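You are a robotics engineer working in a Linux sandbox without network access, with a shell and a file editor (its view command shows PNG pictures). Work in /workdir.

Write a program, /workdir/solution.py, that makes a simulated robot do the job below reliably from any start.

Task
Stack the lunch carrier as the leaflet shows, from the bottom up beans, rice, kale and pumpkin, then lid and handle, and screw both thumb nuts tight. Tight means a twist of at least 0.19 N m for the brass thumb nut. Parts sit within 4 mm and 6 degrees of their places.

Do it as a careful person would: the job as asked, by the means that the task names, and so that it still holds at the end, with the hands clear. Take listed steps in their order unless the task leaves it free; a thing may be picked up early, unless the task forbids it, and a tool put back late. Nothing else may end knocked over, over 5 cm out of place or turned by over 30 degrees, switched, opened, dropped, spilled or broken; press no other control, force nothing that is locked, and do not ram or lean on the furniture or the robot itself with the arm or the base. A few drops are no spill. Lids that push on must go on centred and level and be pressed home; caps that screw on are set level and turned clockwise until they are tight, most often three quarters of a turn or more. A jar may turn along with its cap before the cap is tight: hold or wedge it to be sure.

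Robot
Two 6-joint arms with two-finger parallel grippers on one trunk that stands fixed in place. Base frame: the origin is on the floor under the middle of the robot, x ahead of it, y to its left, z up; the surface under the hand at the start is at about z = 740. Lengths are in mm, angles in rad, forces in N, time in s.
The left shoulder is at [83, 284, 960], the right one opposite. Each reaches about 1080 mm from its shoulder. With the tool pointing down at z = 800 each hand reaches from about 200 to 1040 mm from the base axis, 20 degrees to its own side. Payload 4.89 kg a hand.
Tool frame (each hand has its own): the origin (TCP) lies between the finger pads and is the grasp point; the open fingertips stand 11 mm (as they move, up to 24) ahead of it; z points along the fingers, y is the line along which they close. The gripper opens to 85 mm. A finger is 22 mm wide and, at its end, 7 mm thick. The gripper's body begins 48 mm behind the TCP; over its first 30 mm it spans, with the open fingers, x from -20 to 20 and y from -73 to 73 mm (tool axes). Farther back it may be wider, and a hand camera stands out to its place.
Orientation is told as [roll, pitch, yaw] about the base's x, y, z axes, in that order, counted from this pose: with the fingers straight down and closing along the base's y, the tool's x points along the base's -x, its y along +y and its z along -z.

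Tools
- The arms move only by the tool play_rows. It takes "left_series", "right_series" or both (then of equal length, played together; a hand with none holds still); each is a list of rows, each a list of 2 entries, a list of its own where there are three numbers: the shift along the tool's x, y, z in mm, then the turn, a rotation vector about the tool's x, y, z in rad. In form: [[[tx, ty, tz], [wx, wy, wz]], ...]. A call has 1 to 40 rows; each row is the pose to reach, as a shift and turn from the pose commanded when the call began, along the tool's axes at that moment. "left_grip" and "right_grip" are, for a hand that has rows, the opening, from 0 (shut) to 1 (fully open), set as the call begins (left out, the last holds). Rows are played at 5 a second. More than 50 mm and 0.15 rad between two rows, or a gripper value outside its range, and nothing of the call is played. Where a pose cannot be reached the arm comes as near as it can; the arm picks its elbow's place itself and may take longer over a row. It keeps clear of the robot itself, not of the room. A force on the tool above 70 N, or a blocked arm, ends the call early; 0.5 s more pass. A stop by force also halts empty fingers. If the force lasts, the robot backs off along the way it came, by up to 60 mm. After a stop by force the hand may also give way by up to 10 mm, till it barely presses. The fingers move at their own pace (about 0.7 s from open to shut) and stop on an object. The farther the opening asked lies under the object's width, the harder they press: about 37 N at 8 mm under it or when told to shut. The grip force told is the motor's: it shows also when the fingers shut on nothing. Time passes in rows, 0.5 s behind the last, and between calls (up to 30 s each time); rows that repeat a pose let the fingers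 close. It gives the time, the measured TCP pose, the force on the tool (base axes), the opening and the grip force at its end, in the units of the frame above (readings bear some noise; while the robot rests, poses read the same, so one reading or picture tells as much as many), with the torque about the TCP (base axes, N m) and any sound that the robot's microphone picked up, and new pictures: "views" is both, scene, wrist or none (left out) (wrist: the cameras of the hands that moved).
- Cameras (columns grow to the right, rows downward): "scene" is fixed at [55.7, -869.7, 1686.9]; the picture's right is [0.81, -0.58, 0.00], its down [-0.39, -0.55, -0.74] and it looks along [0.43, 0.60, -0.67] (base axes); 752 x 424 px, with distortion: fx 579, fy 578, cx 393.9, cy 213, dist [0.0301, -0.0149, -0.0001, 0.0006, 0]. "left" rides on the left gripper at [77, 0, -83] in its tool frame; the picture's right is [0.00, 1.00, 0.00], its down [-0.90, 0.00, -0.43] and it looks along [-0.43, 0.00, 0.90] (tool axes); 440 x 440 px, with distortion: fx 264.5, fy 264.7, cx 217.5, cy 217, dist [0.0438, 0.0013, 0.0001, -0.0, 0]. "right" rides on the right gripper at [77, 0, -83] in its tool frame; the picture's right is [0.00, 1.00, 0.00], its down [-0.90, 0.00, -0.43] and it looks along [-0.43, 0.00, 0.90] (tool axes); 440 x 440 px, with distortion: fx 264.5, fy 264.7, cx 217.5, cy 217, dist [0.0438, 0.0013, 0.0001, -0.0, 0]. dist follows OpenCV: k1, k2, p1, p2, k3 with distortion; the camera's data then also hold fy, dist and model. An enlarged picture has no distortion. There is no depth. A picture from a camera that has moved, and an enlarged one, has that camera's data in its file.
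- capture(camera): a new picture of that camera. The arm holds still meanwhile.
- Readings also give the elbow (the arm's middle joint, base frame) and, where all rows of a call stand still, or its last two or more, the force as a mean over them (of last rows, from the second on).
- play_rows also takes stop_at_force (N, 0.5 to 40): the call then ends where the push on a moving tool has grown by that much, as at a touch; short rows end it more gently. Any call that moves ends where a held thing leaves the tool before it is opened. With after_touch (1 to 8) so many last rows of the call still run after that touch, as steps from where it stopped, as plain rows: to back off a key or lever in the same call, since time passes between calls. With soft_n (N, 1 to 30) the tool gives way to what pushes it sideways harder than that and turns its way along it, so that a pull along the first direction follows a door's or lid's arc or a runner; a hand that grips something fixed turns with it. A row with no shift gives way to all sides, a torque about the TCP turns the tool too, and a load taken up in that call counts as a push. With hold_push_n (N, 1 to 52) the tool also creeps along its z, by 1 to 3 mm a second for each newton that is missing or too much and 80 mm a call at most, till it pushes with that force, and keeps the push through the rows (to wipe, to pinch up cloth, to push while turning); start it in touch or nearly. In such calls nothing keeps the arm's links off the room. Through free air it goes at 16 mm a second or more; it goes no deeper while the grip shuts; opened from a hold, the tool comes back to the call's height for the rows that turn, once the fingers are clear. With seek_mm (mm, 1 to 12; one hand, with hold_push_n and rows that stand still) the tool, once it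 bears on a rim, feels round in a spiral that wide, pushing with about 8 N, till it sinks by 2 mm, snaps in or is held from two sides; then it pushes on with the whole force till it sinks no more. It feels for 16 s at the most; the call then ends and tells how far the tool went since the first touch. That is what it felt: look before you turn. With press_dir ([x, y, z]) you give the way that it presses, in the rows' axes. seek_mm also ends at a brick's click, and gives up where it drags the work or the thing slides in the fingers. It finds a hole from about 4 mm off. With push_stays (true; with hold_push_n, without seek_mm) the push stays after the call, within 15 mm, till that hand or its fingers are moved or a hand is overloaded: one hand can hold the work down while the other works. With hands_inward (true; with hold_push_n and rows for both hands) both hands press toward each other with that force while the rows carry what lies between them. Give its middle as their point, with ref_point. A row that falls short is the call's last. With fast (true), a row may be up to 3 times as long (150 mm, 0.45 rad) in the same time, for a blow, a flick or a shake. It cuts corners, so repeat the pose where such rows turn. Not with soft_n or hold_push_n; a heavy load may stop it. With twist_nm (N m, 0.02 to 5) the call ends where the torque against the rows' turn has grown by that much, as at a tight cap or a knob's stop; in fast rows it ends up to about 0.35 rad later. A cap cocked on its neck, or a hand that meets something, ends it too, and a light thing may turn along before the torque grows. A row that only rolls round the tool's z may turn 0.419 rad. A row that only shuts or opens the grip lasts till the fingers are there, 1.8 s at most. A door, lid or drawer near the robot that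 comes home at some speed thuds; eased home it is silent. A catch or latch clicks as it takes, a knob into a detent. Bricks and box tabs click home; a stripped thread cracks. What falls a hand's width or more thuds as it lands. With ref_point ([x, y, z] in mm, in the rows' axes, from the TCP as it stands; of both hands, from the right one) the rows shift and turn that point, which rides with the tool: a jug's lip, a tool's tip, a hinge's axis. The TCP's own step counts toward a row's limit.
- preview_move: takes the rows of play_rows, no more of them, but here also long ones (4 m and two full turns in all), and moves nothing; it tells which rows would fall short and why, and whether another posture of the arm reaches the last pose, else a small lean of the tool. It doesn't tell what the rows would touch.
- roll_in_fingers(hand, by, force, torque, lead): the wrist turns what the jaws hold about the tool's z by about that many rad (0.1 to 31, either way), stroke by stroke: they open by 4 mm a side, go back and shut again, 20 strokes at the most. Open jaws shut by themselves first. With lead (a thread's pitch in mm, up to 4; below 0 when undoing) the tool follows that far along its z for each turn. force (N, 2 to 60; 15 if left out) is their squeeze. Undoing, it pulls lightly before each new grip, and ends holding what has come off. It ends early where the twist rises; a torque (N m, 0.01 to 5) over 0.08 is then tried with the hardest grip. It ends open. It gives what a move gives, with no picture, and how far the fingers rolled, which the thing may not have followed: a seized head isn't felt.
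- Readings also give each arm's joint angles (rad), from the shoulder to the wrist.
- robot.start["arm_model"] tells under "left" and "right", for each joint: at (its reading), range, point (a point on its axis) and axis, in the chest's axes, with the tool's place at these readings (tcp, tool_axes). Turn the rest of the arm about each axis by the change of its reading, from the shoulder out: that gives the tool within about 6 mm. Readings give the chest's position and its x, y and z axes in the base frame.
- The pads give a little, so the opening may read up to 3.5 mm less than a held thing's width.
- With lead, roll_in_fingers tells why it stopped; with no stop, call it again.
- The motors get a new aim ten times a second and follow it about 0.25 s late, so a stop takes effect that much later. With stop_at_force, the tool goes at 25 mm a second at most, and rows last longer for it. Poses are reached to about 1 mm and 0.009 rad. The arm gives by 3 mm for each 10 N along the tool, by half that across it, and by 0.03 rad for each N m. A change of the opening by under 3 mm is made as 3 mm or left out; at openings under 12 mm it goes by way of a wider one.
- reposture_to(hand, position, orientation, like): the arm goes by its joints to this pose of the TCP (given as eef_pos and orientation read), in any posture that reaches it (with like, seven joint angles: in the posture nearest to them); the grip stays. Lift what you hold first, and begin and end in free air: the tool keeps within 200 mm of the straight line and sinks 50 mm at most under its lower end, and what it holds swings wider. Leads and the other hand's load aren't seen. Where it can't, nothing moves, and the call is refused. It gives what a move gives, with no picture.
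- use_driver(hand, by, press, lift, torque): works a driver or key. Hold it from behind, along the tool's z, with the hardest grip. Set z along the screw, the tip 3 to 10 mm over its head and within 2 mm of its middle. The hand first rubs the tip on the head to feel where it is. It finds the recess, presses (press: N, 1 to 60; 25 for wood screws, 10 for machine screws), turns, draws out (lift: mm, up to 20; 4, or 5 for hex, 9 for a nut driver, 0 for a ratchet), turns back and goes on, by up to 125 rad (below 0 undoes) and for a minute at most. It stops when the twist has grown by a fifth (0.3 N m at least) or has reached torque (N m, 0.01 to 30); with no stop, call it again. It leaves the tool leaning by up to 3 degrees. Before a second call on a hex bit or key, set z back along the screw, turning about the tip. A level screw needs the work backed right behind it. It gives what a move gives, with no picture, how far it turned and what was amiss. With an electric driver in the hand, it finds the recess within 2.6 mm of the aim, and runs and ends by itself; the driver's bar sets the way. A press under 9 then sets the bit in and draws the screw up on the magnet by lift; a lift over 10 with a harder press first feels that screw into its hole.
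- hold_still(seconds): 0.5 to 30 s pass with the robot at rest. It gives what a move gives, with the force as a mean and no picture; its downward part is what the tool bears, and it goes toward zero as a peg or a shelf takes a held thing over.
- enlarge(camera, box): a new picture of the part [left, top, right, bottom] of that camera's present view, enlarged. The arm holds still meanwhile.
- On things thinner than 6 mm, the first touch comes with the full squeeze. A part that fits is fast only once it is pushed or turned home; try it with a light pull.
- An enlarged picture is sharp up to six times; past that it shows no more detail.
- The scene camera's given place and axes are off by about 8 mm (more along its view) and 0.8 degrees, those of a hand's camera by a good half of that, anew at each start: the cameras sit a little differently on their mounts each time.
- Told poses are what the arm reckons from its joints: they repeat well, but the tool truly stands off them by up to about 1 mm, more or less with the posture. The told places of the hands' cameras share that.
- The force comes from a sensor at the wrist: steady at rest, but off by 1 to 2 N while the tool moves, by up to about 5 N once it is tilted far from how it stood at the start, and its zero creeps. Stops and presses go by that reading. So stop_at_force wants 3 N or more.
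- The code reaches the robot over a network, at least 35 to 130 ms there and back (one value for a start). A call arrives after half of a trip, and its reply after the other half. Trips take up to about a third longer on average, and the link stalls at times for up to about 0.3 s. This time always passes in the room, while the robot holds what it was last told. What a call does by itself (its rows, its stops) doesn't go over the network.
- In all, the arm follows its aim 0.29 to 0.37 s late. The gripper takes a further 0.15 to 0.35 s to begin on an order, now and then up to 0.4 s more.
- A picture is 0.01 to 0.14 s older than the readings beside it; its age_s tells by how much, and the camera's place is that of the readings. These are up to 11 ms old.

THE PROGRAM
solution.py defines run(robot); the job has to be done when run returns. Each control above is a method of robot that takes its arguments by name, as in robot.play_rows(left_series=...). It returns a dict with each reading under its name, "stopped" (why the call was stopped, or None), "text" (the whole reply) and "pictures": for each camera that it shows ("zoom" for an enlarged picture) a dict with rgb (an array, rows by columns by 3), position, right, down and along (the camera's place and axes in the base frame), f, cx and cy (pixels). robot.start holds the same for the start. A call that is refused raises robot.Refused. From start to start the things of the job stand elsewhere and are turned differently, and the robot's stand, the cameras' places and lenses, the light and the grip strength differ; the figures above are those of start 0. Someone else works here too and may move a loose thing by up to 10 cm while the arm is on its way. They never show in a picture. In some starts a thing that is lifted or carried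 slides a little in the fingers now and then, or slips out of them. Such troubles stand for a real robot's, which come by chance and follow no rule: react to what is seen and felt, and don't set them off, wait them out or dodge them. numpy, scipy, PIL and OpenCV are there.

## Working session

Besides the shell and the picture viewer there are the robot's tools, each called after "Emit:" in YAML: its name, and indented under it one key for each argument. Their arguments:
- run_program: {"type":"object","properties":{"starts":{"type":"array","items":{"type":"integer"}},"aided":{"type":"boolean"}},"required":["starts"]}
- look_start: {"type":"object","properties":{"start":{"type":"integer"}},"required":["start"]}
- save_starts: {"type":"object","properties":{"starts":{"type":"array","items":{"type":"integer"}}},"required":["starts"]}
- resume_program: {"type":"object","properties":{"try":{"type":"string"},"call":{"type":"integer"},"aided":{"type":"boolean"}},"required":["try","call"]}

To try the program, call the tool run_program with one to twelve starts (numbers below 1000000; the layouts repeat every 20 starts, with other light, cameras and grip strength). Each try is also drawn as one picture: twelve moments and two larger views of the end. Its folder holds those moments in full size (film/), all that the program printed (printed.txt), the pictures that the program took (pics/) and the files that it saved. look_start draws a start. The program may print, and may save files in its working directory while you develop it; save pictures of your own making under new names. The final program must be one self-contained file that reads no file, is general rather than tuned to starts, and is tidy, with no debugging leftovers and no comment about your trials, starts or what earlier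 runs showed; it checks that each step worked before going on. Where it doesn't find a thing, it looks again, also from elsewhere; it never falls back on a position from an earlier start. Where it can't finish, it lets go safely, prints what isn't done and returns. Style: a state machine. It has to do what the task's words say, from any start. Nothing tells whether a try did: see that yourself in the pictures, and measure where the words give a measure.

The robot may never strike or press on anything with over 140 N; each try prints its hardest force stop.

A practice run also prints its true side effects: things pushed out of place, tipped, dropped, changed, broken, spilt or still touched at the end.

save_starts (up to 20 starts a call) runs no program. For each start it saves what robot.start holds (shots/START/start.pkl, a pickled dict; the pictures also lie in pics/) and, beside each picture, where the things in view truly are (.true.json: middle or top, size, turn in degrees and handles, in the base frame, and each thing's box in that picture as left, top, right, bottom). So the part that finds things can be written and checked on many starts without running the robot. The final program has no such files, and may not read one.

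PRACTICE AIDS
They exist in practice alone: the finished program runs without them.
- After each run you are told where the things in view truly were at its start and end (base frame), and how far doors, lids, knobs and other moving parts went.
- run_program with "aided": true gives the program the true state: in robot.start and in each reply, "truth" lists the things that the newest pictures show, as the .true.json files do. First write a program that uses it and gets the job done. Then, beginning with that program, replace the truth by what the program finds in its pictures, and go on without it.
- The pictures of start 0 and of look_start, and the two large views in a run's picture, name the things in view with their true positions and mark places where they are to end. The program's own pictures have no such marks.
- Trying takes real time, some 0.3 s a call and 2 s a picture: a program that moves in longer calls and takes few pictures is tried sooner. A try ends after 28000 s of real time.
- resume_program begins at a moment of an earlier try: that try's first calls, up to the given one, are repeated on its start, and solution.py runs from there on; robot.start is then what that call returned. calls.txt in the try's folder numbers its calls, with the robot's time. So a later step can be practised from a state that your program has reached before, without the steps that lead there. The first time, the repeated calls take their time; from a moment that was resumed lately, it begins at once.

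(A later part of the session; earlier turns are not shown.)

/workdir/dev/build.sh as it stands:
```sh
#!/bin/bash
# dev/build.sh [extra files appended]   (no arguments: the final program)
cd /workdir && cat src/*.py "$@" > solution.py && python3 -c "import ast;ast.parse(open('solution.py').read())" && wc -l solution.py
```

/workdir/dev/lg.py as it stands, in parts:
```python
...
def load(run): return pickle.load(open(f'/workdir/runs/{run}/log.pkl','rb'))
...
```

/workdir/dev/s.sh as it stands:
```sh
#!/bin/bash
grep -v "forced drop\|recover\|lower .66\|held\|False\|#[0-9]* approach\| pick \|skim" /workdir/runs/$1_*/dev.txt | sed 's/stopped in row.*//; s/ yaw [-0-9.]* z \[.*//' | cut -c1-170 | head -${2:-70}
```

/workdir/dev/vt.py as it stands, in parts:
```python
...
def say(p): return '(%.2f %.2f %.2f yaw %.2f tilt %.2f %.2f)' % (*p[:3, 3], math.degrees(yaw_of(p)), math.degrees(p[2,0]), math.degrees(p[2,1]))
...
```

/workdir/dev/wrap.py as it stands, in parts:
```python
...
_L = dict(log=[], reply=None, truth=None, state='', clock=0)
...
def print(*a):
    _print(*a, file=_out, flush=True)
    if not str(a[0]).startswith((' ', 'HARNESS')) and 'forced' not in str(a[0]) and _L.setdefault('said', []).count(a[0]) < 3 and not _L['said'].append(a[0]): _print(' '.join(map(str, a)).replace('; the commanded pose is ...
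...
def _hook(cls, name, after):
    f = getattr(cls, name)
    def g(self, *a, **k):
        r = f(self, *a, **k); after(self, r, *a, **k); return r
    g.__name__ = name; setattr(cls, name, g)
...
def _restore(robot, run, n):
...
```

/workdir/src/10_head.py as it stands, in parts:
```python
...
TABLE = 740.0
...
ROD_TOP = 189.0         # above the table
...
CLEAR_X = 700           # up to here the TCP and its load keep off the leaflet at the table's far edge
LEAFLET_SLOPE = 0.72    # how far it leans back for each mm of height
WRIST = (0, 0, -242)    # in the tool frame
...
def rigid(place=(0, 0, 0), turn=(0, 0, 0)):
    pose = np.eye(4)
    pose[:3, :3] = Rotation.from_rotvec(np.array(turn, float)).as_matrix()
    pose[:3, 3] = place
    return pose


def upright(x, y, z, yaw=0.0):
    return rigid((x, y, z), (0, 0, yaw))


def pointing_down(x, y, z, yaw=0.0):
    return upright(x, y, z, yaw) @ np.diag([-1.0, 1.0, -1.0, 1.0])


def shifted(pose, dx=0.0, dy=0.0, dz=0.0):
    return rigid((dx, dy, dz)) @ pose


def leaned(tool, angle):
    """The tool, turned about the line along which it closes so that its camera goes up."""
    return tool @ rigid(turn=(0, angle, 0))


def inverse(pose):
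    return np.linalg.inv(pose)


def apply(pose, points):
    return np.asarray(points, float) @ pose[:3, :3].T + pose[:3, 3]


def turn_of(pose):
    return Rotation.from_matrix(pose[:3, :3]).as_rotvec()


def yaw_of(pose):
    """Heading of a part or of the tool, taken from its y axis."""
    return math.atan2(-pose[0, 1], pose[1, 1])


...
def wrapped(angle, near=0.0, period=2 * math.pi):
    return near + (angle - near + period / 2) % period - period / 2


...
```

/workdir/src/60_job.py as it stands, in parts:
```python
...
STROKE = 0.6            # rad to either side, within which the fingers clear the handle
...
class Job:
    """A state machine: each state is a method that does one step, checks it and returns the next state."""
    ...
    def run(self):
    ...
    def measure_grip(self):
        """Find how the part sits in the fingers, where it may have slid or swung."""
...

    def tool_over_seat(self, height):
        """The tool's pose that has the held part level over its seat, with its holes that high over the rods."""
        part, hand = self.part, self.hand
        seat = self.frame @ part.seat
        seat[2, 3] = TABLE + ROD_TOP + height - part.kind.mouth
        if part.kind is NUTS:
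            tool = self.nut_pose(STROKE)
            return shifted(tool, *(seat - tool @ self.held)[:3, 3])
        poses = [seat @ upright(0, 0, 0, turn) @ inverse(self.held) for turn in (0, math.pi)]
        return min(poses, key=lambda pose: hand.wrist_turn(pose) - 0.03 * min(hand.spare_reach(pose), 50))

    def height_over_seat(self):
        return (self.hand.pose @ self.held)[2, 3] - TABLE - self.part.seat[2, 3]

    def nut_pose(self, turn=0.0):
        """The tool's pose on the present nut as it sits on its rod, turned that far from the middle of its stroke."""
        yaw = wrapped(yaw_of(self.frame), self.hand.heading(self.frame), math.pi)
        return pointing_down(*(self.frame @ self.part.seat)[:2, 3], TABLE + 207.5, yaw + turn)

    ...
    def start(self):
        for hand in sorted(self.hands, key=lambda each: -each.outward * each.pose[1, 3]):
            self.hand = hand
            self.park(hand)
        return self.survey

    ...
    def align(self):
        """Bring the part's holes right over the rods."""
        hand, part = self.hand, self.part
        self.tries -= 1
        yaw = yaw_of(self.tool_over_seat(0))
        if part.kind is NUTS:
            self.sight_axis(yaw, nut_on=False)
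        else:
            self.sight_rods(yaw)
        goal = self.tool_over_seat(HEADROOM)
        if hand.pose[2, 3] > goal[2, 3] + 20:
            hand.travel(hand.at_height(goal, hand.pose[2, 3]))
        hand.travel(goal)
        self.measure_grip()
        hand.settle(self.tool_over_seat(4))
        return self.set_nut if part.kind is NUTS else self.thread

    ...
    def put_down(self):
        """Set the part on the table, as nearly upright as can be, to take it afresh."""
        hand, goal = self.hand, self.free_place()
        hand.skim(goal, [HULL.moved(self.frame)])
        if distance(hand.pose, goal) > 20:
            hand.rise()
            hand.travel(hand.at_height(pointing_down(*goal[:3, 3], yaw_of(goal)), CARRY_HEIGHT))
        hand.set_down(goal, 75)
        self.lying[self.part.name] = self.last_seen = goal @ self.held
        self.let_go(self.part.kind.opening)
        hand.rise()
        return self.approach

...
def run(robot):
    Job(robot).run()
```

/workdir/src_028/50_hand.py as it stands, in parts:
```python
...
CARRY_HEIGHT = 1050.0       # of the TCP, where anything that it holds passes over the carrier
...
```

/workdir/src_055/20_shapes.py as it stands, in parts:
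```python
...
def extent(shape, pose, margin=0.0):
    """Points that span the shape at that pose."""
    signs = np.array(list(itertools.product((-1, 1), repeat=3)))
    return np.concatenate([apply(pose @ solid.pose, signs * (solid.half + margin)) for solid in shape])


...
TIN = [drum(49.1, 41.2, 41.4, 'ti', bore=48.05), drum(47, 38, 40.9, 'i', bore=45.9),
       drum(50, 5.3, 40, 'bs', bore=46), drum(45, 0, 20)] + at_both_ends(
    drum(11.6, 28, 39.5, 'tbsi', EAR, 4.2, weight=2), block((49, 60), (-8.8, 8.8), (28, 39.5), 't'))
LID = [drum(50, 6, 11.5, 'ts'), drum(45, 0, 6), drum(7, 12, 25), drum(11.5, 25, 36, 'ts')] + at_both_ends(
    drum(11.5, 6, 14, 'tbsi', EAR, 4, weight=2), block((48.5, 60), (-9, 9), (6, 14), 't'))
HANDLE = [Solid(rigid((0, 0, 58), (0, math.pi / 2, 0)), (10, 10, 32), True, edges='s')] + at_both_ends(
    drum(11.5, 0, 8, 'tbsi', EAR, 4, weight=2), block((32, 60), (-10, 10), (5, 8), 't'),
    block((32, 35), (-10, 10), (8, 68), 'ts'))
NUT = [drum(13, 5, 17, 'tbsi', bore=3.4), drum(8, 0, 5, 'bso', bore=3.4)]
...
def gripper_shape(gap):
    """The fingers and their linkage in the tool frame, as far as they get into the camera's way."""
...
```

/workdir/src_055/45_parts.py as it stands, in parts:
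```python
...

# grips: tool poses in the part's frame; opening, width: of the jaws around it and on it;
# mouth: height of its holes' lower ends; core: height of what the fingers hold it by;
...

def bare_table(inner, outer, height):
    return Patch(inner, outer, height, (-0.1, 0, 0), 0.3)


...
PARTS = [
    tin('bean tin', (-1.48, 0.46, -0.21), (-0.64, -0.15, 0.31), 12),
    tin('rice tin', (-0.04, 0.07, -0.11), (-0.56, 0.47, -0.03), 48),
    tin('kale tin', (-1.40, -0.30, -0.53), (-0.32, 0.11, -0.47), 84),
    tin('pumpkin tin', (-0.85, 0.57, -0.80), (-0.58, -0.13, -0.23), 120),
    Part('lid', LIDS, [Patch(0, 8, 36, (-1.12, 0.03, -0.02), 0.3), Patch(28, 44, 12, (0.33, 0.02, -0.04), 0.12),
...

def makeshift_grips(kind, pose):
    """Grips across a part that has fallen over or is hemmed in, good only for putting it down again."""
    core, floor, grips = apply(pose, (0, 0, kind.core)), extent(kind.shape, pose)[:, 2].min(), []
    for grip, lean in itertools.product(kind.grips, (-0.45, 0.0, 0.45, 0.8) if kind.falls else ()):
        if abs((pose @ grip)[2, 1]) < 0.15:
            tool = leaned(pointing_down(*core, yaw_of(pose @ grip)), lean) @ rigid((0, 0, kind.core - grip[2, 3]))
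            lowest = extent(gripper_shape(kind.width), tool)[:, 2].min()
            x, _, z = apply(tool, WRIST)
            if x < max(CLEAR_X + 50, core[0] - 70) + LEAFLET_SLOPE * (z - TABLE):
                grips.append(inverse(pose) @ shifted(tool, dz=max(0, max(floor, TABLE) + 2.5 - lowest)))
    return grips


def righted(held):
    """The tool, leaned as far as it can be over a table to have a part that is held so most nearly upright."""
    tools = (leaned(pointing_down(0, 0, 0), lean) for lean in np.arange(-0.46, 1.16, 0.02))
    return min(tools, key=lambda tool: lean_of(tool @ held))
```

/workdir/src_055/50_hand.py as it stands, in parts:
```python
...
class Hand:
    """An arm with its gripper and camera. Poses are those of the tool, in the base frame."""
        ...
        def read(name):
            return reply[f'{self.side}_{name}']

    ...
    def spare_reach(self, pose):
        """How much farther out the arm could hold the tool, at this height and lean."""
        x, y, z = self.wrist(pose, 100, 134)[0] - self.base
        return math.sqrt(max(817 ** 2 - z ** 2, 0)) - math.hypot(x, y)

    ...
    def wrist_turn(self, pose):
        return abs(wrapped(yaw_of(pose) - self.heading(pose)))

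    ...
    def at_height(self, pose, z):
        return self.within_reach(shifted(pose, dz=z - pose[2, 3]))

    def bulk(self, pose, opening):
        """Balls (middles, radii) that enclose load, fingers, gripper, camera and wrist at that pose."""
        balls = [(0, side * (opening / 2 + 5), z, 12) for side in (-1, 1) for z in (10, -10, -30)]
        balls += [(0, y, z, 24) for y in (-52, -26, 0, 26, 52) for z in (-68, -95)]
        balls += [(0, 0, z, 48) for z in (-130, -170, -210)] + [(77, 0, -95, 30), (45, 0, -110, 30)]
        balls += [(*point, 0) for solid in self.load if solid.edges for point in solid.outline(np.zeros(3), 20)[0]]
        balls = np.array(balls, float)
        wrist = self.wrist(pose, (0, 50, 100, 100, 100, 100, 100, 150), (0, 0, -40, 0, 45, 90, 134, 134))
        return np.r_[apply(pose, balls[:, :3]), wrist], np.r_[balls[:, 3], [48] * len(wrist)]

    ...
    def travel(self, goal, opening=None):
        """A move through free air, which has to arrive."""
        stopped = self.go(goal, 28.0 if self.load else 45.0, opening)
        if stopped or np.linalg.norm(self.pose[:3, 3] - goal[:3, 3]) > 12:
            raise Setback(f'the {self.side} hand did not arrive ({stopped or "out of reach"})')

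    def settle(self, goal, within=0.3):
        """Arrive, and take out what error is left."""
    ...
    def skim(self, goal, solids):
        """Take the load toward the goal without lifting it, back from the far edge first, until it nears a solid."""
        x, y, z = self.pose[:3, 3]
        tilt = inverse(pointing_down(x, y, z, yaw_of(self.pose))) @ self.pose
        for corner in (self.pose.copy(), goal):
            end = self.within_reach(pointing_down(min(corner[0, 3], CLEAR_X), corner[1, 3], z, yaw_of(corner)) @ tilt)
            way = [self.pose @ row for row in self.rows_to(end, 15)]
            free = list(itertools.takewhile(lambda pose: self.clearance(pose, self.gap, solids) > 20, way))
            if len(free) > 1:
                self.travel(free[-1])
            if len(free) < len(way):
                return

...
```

```bash
cd /workdir && python3 - <<'E'
p='src/60_job.py'; s=open(p).read()
old=s[s.index("    def tool_over_seat(self, height):"):s.index("    def height_over_seat")]
new='''    def tool_over_seat(self, height, near=None):
        """The tool's pose that has the held part level over its seat, with its holes that high over the rods.

        Of the two ways round, it is the one nearer to the given pose, or else the one that suits the arm.
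        """
        part, hand = self.part, self.hand
        seat = self.frame @ part.seat
        seat[2, 3] = TABLE + ROD_TOP + height - part.kind.mouth
        if part.kind is NUTS:
            tool = self.nut_pose(STROKE)
            return shifted(tool, *(seat - tool @ self.held)[:3, 3])
        poses = [seat @ upright(0, 0, 0, turn) @ inverse(self.held) for turn in (0, math.pi)]
        if near is not None:
            return min(poses, key=lambda pose: abs(wrapped(yaw_of(pose) - yaw_of(near))))
        return min(poses, key=lambda pose: hand.wrist_turn(pose) - 0.03 * min(hand.spare_reach(pose), 50))

'''
s=s.replace(old,new)
old='''        if hand.pose[2, 3] > goal[2, 3] + 20:
            hand.travel(hand.at_height(goal, hand.pose[2, 3]))
        hand.travel(goal)
        self.measure_grip()
        hand.settle(self.tool_over_seat(4))
'''
new='''        hand.travel(hand.at_height(goal, hand.pose[2, 3]))
        hand.travel(goal)
        self.measure_grip()
        hand.settle(self.tool_over_seat(4, near=goal))
'''
assert old in s; s=s.replace(old,new)
open(p,'w').write(s)

p='src/45_parts.py'; s=open(p).read()
old=s[s.index("# grips: tool poses"):s.index("def bare_table")]
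new='''# grips: tool poses in the part's frame; spins: turns about its axis with which they still hold;
# opening, width: of the jaws around it and on it; mouth: height of its holes' lower ends;
# core: height of what the fingers hold it by; floor: height of what lies under their tips;
# swing: how far its heading can be off before it looks the same; falls: its tilts about x once fallen over.
Kind = namedtuple('Kind', 'shape grips spins opening width mouth core floor swing falls')
# seat: where it belongs, in the carrier's frame.
Part = namedtuple('Part', 'name kind patches seat')

TINS = Kind(TIN, [pointing_down(0, y, 48, yaw) for y in (-47.6, 47.6) for yaw in (0, math.pi)], spins=(-0.8, 0, 0.8),
            opening=21, width=5.2, mouth=28, core=30, floor=20, swing=math.pi / 2, falls=())
LIDS = Kind(LID, [pointing_down(0, 0, 43, side * math.pi / 2) for side in (-1, 1)], spins=(-1, 0, 1),
            opening=47, width=24.1, mouth=6, core=30, floor=12, swing=math.pi / 2, falls=())
HANDLES = Kind(HANDLE, [pointing_down(0, 0, 64.5, side * math.pi / 2) for side in (-1, 1)], spins=(0,),
               opening=85, width=69.9, mouth=0, core=58, floor=0, swing=math.pi / 2, falls=(math.pi / 2,))
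NUTS = Kind(NUT, [pointing_down(0, 0, 26.5, k * math.pi / 8) for k in range(16)], spins=(0,),
            opening=44, width=25.9, mouth=0, core=11, floor=0, swing=0.0, falls=(0.735, math.pi / 2, math.pi))


'''
s=s.replace(old,new)
old=s[s.index("def makeshift_grips"):s.index("def righted")]
new='''def makeshift_grips(kind, pose):
    """Grips on a part that has fallen over, is hemmed in or lies far out, good only for putting it down again."""
    floor, grips = max(TABLE, extent(kind.shape, pose)[:, 2].min()) + kind.floor, []
    spun = [upright(0, 0, 0, spin) @ grip for spin in kind.spins for grip in kind.grips]
    for grip, lean in itertools.product(spun, (-0.45, 0.0, 0.45, 0.8) if kind.falls else (-0.4, 0.0, 0.4)):
        if abs((pose @ grip)[2, 1]) < 0.15:
            core = apply(pose, (*grip[:2, 3], kind.core))
            tool = leaned(pointing_down(*core, yaw_of(pose @ grip)), lean) @ rigid((0, 0, kind.core - grip[2, 3]))
            lowest = extent(gripper_shape(kind.width), tool)[:, 2].min()
            x, _, z = apply(tool, WRIST)
            if x < max(CLEAR_X + 50, core[0] - 70) + LEAFLET_SLOPE * (z - TABLE):
                grips.append(inverse(pose) @ shifted(tool, dz=max(0, floor + 2.5 - lowest)))
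    return grips


'''
s=s.replace(old,new)
open(p,'w').write(s)
E
cat > dev/t9.py <<'E'
def _until(robot, run, n, count):
    job, name = _restore(robot, run, n)
    Job.start = getattr(Job, name)
    approach = Job.approach
    def approach2(self): return approach(self) if len(self.stacked) < count else None
    approach2.__name__ = 'approach'; Job.approach = approach2
    job.run()
E
cat > dev/t10.py <<'E'
def _run(robot):
    if abs(robot.start['clock'] - 313.7) < 3: _until(robot, '056_start346', 181, 4)
    else: _until(robot, '056_start356', 202, 5)
E
dev/build.sh dev/wrap.py dev/t9.py dev/t10.py; sed -n '202p' runs/056_start356/calls.txt
```

```text
1504 solution.py
202 321.6 s play_rows
```

Emit:
resume_program:
  try: "056_start346"
  call: 181

```text
start 346: the program ran to its end; ended at 347 s after 24 calls; force stops 0; side effects: none; picture: runs/059_start346/film.png
truly, at the start (base frame, mm): lunch carrier frame middle [597.0, 37.0, 834.0], turned -115.0 degrees; blue bean tin middle [807.0, -223.0, 761.0], turned 179.0 degrees; red rice tin middle [508.0, 394.0, 761.0], turned 132.0 degrees; yellow kale tin middle [520.0, -233.0, 761.0], turned 74.0 degrees; green pumpkin tin middle [763.0, 137.0, 761.0], turned -85.0 degrees; lunch carrier lid middle [783.0, -52.0, 758.0], turned -86.0 degrees; lunch carrier handle middle [900.0, -379.0, 774.0], turned -12.0 degrees; brass thumb nut middle [854.0, 124.0, 748.0], turned -138.0 degrees; brass thumb nut middle [869.0, 214.0, 748.0], turned 147.0 degrees
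truly, at the end (base frame, mm): lunch carrier frame middle [597.0, 37.0, 834.0], turned -115.0 degrees; blue bean tin middle [598.0, 37.0, 773.0], turned -115.0 degrees; red rice tin middle [598.0, 37.0, 809.0], turned -115.0 degrees; yellow kale tin middle [597.0, 37.0, 845.0], turned 65.0 degrees; green pumpkin tin middle [596.0, 37.0, 881.0], turned 64.0 degrees; lunch carrier lid middle [783.0, -52.0, 758.0], turned -86.0 degrees; lunch carrier handle middle [900.0, -379.0, 774.0], turned -12.0 degrees; brass thumb nut middle [854.0, 124.0, 748.0], turned -138.0 degrees; brass thumb nut middle [869.0, 214.0, 748.0], turned 147.0 degrees
end clock 345.9 calls 24 pictures 7
```

Emit:
resume_program:
  try: "056_start356"
  call: 202

```text
start 356: the program ran to its end; ended at 414 s after 55 calls; force stops 0; side effects: none; picture: runs/060_start356/film.png
truly, at the start (base frame, mm): lunch carrier frame middle [680.0, -103.0, 834.0], turned -22.0 degrees; blue bean tin middle [891.0, -292.0, 761.0], turned 10.0 degrees; red rice tin middle [651.0, 114.0, 761.0], turned -57.0 degrees; yellow kale tin middle [565.0, -303.0, 761.0], turned -151.0 degrees; green pumpkin tin middle [853.0, 61.0, 761.0], turned -177.0 degrees; lunch carrier lid middle [917.0, -121.0, 758.0], turned -88.0 degrees; lunch carrier handle middle [814.0, -510.0, 774.0], turned -37.0 degrees; brass thumb nut middle [909.0, 156.0, 748.0], turned -8.0 degrees; brass thumb nut middle [828.0, 162.0, 748.0], turned 34.0 degrees
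truly, at the end (base frame, mm): lunch carrier frame middle [680.0, -103.0, 834.0], turned -22.0 degrees; blue bean tin middle [679.0, -103.0, 773.0], turned -22.0 degrees; red rice tin middle [680.0, -103.0, 809.0], turned -22.0 degrees; yellow kale tin middle [680.0, -102.0, 845.0], turned 158.0 degrees; green pumpkin tin middle [681.0, -103.0, 881.0], turned 158.0 degrees; lunch carrier lid middle [680.0, -103.0, 914.0], turned 158.0 degrees; lunch carrier handle middle [814.0, -510.0, 774.0], turned -37.0 degrees; brass thumb nut middle [909.0, 156.0, 748.0], turned -8.0 degrees; brass thumb nut middle [828.0, 162.0, 748.0], turned 34.0 degrees
end clock 412.1 calls 55 pictures 14
```

```bash
cd /workdir && cut -c1-150 runs/059_start346/dev.txt; cut -c1-150 runs/060_start356/dev.txt | head -50
```

```text
   315 #1 align pumpkin tin left
    skim to (767.8 141.8 881.4 yaw -85.3 tilt 0.0 0.1) left 160
    carrier (597.2 37.4 740.0 yaw 64.7 tilt 0.0 0.0)  m 0.90 0.92
    held (-0.5 47.5 47.2 yaw 0.5 tilt 0.6 0.1) gap 5.3  m 0.88
   333 #15 thread pumpkin tin left
    lower [10  2  3] z 942.0 F [ 0.   0.  -1.5] 
    held (-0.4 47.6 47.0 yaw 0.4 tilt 0.7 -0.1) gap 5.3  m 0.88
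    lower [28.7  5.   6. ] z 913.8 F [ 0.5 -0.6 -1.3] 
    lower [13.5  1.5  5. ] z 908.3 F [-0.9 -0.3 -0.6] stopped in row 8 (left hand): the force on the tool changed 
   344 #21 inspect pumpkin tin left
     m 0.52 0.88 0.96
end clock 345.9 calls 24 pictures 7
   323 #1 approach lid right
    made out 0:0.92/301 at [938. -36. 770.] None
   326 #4 pick lid right
    grip right (937.5 -35.8 783.0 yaw 3.5 tilt 0.0 0.0) room -36
    grip right (935.1 -40.2 782.0 yaw 60.7 tilt -22.3 0.0) room 22
    close 0:0.90/427
   340 #11 lift lid right
   341 #12 put_down lid right
    skim to (901.7 -38.3 874.1 yaw 60.4 tilt -22.2 0.1) left 323
    lower [16.   1.5  3. ] z 783.9 F [ 0.9 -0.7 -1.2] stopped in row 9 (right hand): the force on the tool changed
   362 #20 approach lid right
    made out 0:0.96/295 at [624. 122. 770.] None
   370 #24 pick lid left
    grip left (624.0 122.4 783.0 yaw -23.3 tilt 0.0 0.0) room 116
    close 0:0.96/409
   383 #31 lift lid left
    held (0.0 -0.3 43.9 yaw -89.8 tilt 0.8 0.3) gap 24.1  m 0.93
   385 #33 align lid left
    skim to (630.7 44.9 874.4 yaw -46.4 tilt 0.2 -0.1) left 221
    carrier (680.0 -103.1 740.0 yaw -22.1 tilt -0.0 0.0)  m 0.90 0.90
    held (0.2 0.1 44.0 yaw -89.9 tilt 0.5 0.0) gap 24.1  m 0.88
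   400 #46 thread lid left
    lower [10  2  3] z 961.2 F [-0.3  0.4 -0.8] 
    held (0.4 0.2 44.1 yaw -90.1 tilt 0.4 -0.1) gap 24.1  m 0.87
    lower [15.1  5.   6. ] z 946.4 F [-0.2  0.4 -0.7] 
    lower [13.3  1.5  5. ] z 939.1 F [-0.4  0.2  0.8] stopped in row 9 (left hand): the force on the tool changed 
   409 #52 inspect lid left
     m 0.42 0.91 0.97
end clock 412.1 calls 55 pictures 14
```

```bash
cd /workdir && python3 - <<'E'
p='src/50_hand.py'; s=open(p).read()
old=s[s.index("        x, y, z = self.pose[:3, 3]\n        tilt = inverse"):s.index("            way = [self.pose @ row")]
new='''        height = self.pose[2, 3]
        for corner in (self.pose.copy(), goal):
            end = self.at_height(self.with_tilt(shifted(corner, min(0, CLEAR_X - corner[0, 3]))), height)
'''
s=s.replace(old,new)
old='''    def bulk(self, pose, opening):'''
new='''    def with_tilt(self, pose):
        """The place and yaw of that pose, with the tool tilted as it is now."""
        tilt = inverse(pointing_down(*self.pose[:3, 3], yaw_of(self.pose))) @ self.pose
        return pointing_down(*pose[:3, 3], yaw_of(pose)) @ tilt

    def bulk(self, pose, opening):'''
s=s.replace(old,new); open(p,'w').write(s)
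p='src/60_job.py'; s=open(p).read()
old="hand.travel(hand.at_height(pointing_down(*goal[:3, 3], yaw_of(goal)), CARRY_HEIGHT))"
assert old in s; s=s.replace(old,"hand.travel(hand.at_height(hand.with_tilt(goal), CARRY_HEIGHT))"); open(p,'w').write(s)
E
sed -n '/def skim/,/def set_jaws/p' src/50_hand.py
cat > dev/a11.py <<'E'
exec(open('/workdir/dev/lg.py').read())
for run,n0,n1 in (('056_start346',191,195),('056_start344',189,196)):
    log=load(run); a=[e for e in log if e['n']==n0][0]; b=[e for e in log if e['n']>n0][0]
    job=Job.__new__(Job); job.stacked=PARTS[:3]; job.turns=[]; job.frame=a['frame']
    h=Hand.__new__(Hand); h.outward=1; h.base=np.array(pickle.loads(pickle.load(open(f'/workdir/runs/{run}/snaps.pkl','rb'))[0][38][1])[1][0]['base']) if 0 else np.array([83.,284,960]); job.hand=h
    sn=pickle.load(open(f'/workdir/runs/{run}/snaps.pkl','rb'))[0]; h.base=pickle.loads(list(sn.values())[-1][1])[1][0]['base']
    job.held=a['held']; goal=job.tool_over_seat(25); job.held=b['held']
    print(run,'goal',say(goal),'old',say(job.tool_over_seat(4)),'new',say(job.tool_over_seat(4,near=goal)))
E
python3 dev/a11.py
cat > dev/t10.py <<'E'
def _run(robot):
    plans = [(-0.4, 0.8), (0.4, -0.8), (-0.4, 0), (0, 0.8)]
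    best, make = Job.best_grip, makeshift_grips
    def best_grip(self, grips):
        r = best(self, grips)
        return (r[0], r[1], -1) if plans and grips is TINS.grips and _L['state'] == 'pick' else r
    Job.best_grip = best_grip
    def only(kind, pose):
        lean, spin = plans.pop(0)
        print(' HARNESS', lean, spin)
        return [g for g in make(kind._replace(spins=(spin,)), pose) if abs(turn_of(inverse(pointing_down(0, 0, 0, yaw_of(pose @ g))) @ pose @ g)[1] - lean) < 0.05]
    globals()['makeshift_grips'] = only
    _hook(Hand, 'set_jaws', lambda s, r, o: o == 0 and print('    gap', s.gap))
    def after(s, r, *a):
        t = s.robot.r.capture(camera=s.side).get('truth') or []
        print('    T', [(x['centre'], x['tilt']) for x in t if 'bean' in x['name']])
    _hook(Hand, 'skim', after)
    _until(robot, '053_start105', 38, 1)
E
dev/build.sh dev/wrap.py dev/t9.py dev/t10.py
```

```text
    def skim(self, goal, solids):
        """Take the load toward the goal without lifting it, back from the far edge first, until it nears a solid."""
        height = self.pose[2, 3]
        for corner in (self.pose.copy(), goal):
            end = self.at_height(self.with_tilt(shifted(corner, min(0, CLEAR_X - corner[0, 3]))), height)
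            way = [self.pose @ row for row in self.rows_to(end, 15)]
            free = list(itertools.takewhile(lambda pose: self.clearance(pose, self.gap, solids) > 20, way))
            if len(free) > 1:
                self.travel(free[-1])
            if len(free) < len(way):
                return

    def set_jaws(self, opening):
056_start346 goal (553.38 57.01 973.86 yaw 65.20 tilt 0.12 0.25) old (641.73 21.63 954.46 yaw -110.03 tilt 0.54 -0.33) new (551.84 52.91 954.46 yaw 69.97 tilt 0.54 -0.33)
056_start344 goal (583.36 -173.18 973.35 yaw 51.06 tilt 0.22 0.10) old (507.13 -115.75 954.79 yaw -125.14 tilt -0.17 -0.02) new (585.48 -170.33 954.79 yaw 54.86 tilt -0.17 -0.02)
1523 solution.py
```

Emit:
resume_program:
  try: "053_start105"
  call: 38
  aided: true

```text
start 105: the program ran to its end; ended at 295 s after 122 calls; force stops 0; side effects: none; picture: runs/061_start105/film.png
truly, at the start (base frame, mm): lunch carrier frame middle [612.0, -63.0, 834.0], turned 7.0 degrees; blue bean tin middle [797.0, -357.0, 761.0], turned 115.0 degrees; red rice tin middle [567.0, 120.0, 761.0], turned 170.0 degrees; yellow kale tin middle [516.0, -224.0, 761.0], turned -13.0 degrees; green pumpkin tin middle [811.0, 152.0, 761.0], turned -71.0 degrees; lunch carrier lid middle [812.0, -143.0, 758.0], turned -108.0 degrees; lunch carrier handle middle [742.0, -561.0, 774.0], turned -144.0 degrees; brass thumb nut middle [729.0, 340.0, 748.0], turned -26.0 degrees; brass thumb nut middle [863.0, 277.0, 748.0], turned -142.0 degrees
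truly, at the end (base frame, mm): lunch carrier frame middle [612.0, -63.0, 834.0], turned 7.0 degrees; blue bean tin middle [612.0, -62.0, 773.0], turned -173.0 degrees; red rice tin middle [567.0, 120.0, 761.0], turned 170.0 degrees; yellow kale tin middle [516.0, -224.0, 761.0], turned -13.0 degrees; green pumpkin tin middle [811.0, 152.0, 761.0], turned -71.0 degrees; lunch carrier lid middle [812.0, -143.0, 758.0], turned -108.0 degrees; lunch carrier handle middle [742.0, -561.0, 774.0], turned -144.0 degrees; brass thumb nut middle [729.0, 340.0, 748.0], turned -26.0 degrees; brass thumb nut middle [863.0, 277.0, 748.0], turned -142.0 degrees; lunch carrier leaflet middle [1028.0, -105.0, 873.0], turned -85.0 degrees
bean tin: it is not where it was seen
end clock 294.5 calls 118 pictures 30
```

```bash
cd /workdir && grep -v "False\|close\| approach \| lift " runs/061_start105/dev.txt | sed 's/stopped in row.*//; s/true.*tilt/tilt/' | cut -c1-130 | head -70
```

```text
    66 #1 list_parts bean tin right
    66 #1 survey bean tin right
    87 #14 list_parts bean tin left
    made out 0:0.97/616 at [ 796. -357.  770.] tilt 0 yaw 115.0 z [740.0, 782.0]
   106 #18 pick bean tin right
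    grip right (752.9 -376.8 788.0 yaw -65.2 tilt 0.0 0.0) room 128
 HARNESS -0.4 0.8
    grip right (773.7 -399.5 789.5 yaw -19.4 tilt -22.3 0.0) room 83
bean tin: it is not where it was seen
   116 #23 recover bean tin right
    made out 0:0.99/510 at [ 716. -390.  770.] tilt 0 yaw 115.0 z [740.0, 782.0]
   125 #28 pick bean tin right
    grip right (672.7 -410.1 788.0 yaw -64.8 tilt 0.0 0.0) room 118
 HARNESS 0.4 -0.8
    grip right (668.8 -379.6 789.5 yaw -110.7 tilt 22.3 0.0) room 106
    gap 5.1
   150 #39 put_down bean tin right
    skim to (659.7 -439.8 882.5 yaw -14.5 tilt 22.2 -0.4) left 0
    T [([666.0, -392.0, 855.0], 0)]
    lower [16.   1.5  3. ] z 788.9 F [1.2 0.9 0.2] 
    made out 0:0.96/584 at [ 666. -392.  770.] tilt 0 yaw -150.0 z [740.0, 782.0]
   168 #48 pick bean tin right
    grip right (642.6 -351.1 788.0 yaw 29.9 tilt 0.0 0.0) room 76
 HARNESS -0.4 0
    grip right (636.5 -354.6 789.5 yaw 29.9 tilt -22.3 0.0) room 78
    gap 5.1
   188 #58 put_down bean tin right
    skim to (620.7 -360.4 882.2 yaw -7.6 tilt -22.1 0.2) left 1
    T [([621.0, -408.0, 855.0], 1)]
    lower [16.   1.5  3. ] z 788.9 F [-0.8  0.  -1.6] 
    made out 0:0.99/599 at [ 619. -407.  770.] tilt 0 yaw 171.0 z [740.0, 782.0]
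   205 #67 pick bean tin right
    grip right (612.1 -454.2 788.0 yaw -8.9 tilt 0.0 0.0) room 108
 HARNESS 0 0.8
    grip right (590.8 -369.1 788.0 yaw 36.9 tilt 0.0 0.0) room 74
    gap 5.1
   226 #78 put_down bean tin right
    skim to (619.6 -360.5 881.0 yaw -7.2 tilt -0.5 0.1) left 1
    T [([614.0, -407.0, 854.0], 1)]
    lower [16.   1.5  3. ] z 788.5 F [ 0.   0.1 -1.3] 
    made out 0:0.98/587 at [ 614. -407.  770.] tilt 0 yaw 127.0 z [740.0, 782.0]
   242 #87 pick bean tin right
    grip right (576.2 -435.7 788.0 yaw -52.9 tilt 0.0 0.0) room 114
    gap 5.1
    held (-0.4 -47.5 48.0 yaw -0.2 tilt -0.0 0.0) gap 5.1 err[0.3 -0.1 0.7 0.0] m 0.91
   259 #95 align bean tin right
    skim to (603.2 -246.1 880.8 yaw -25.8 tilt -0.4 -0.2) left 236
    T [([624.0, -204.0, 854.0], 1)]
    carrier (611.8 -63.0 740.0 yaw 7.4 tilt 0.0 0.0) err[-0.2 0.0 0.0 0.4] m 0.92 0.88
    held (-0.6 -47.5 48.4 yaw -0.4 tilt -0.7 0.1) gap 5.1 err[0.2 -0.3 0.2 -0.4] m 0.96
   276 #108 thread bean tin right
    lower [10  2  3] z 943.5 F [ 0.1 -0.1 -0.9] 
    held (-0.6 -47.5 48.3 yaw -0.3 tilt -0.6 0.2) gap 5.1 err[-0.2 -0.1 1.1 0.1] m 0.94
    lower [137.1   5.    6. ] z 806.5 F [ 0.4  0.3 -1.3] 
    lower [13.2  1.5  5. ] z 800.3 F [ 0.5  0.2 -1.4] 
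   292 #115 inspect bean tin right
     m 0.79 0.94 0.98
end clock 294.5 calls 118 pictures 30
```

```bash
cd /workdir; rm -rf src_062; cp -r src src_062; dev/build.sh dev/wrap.py
```

```text
1498 solution.py
```

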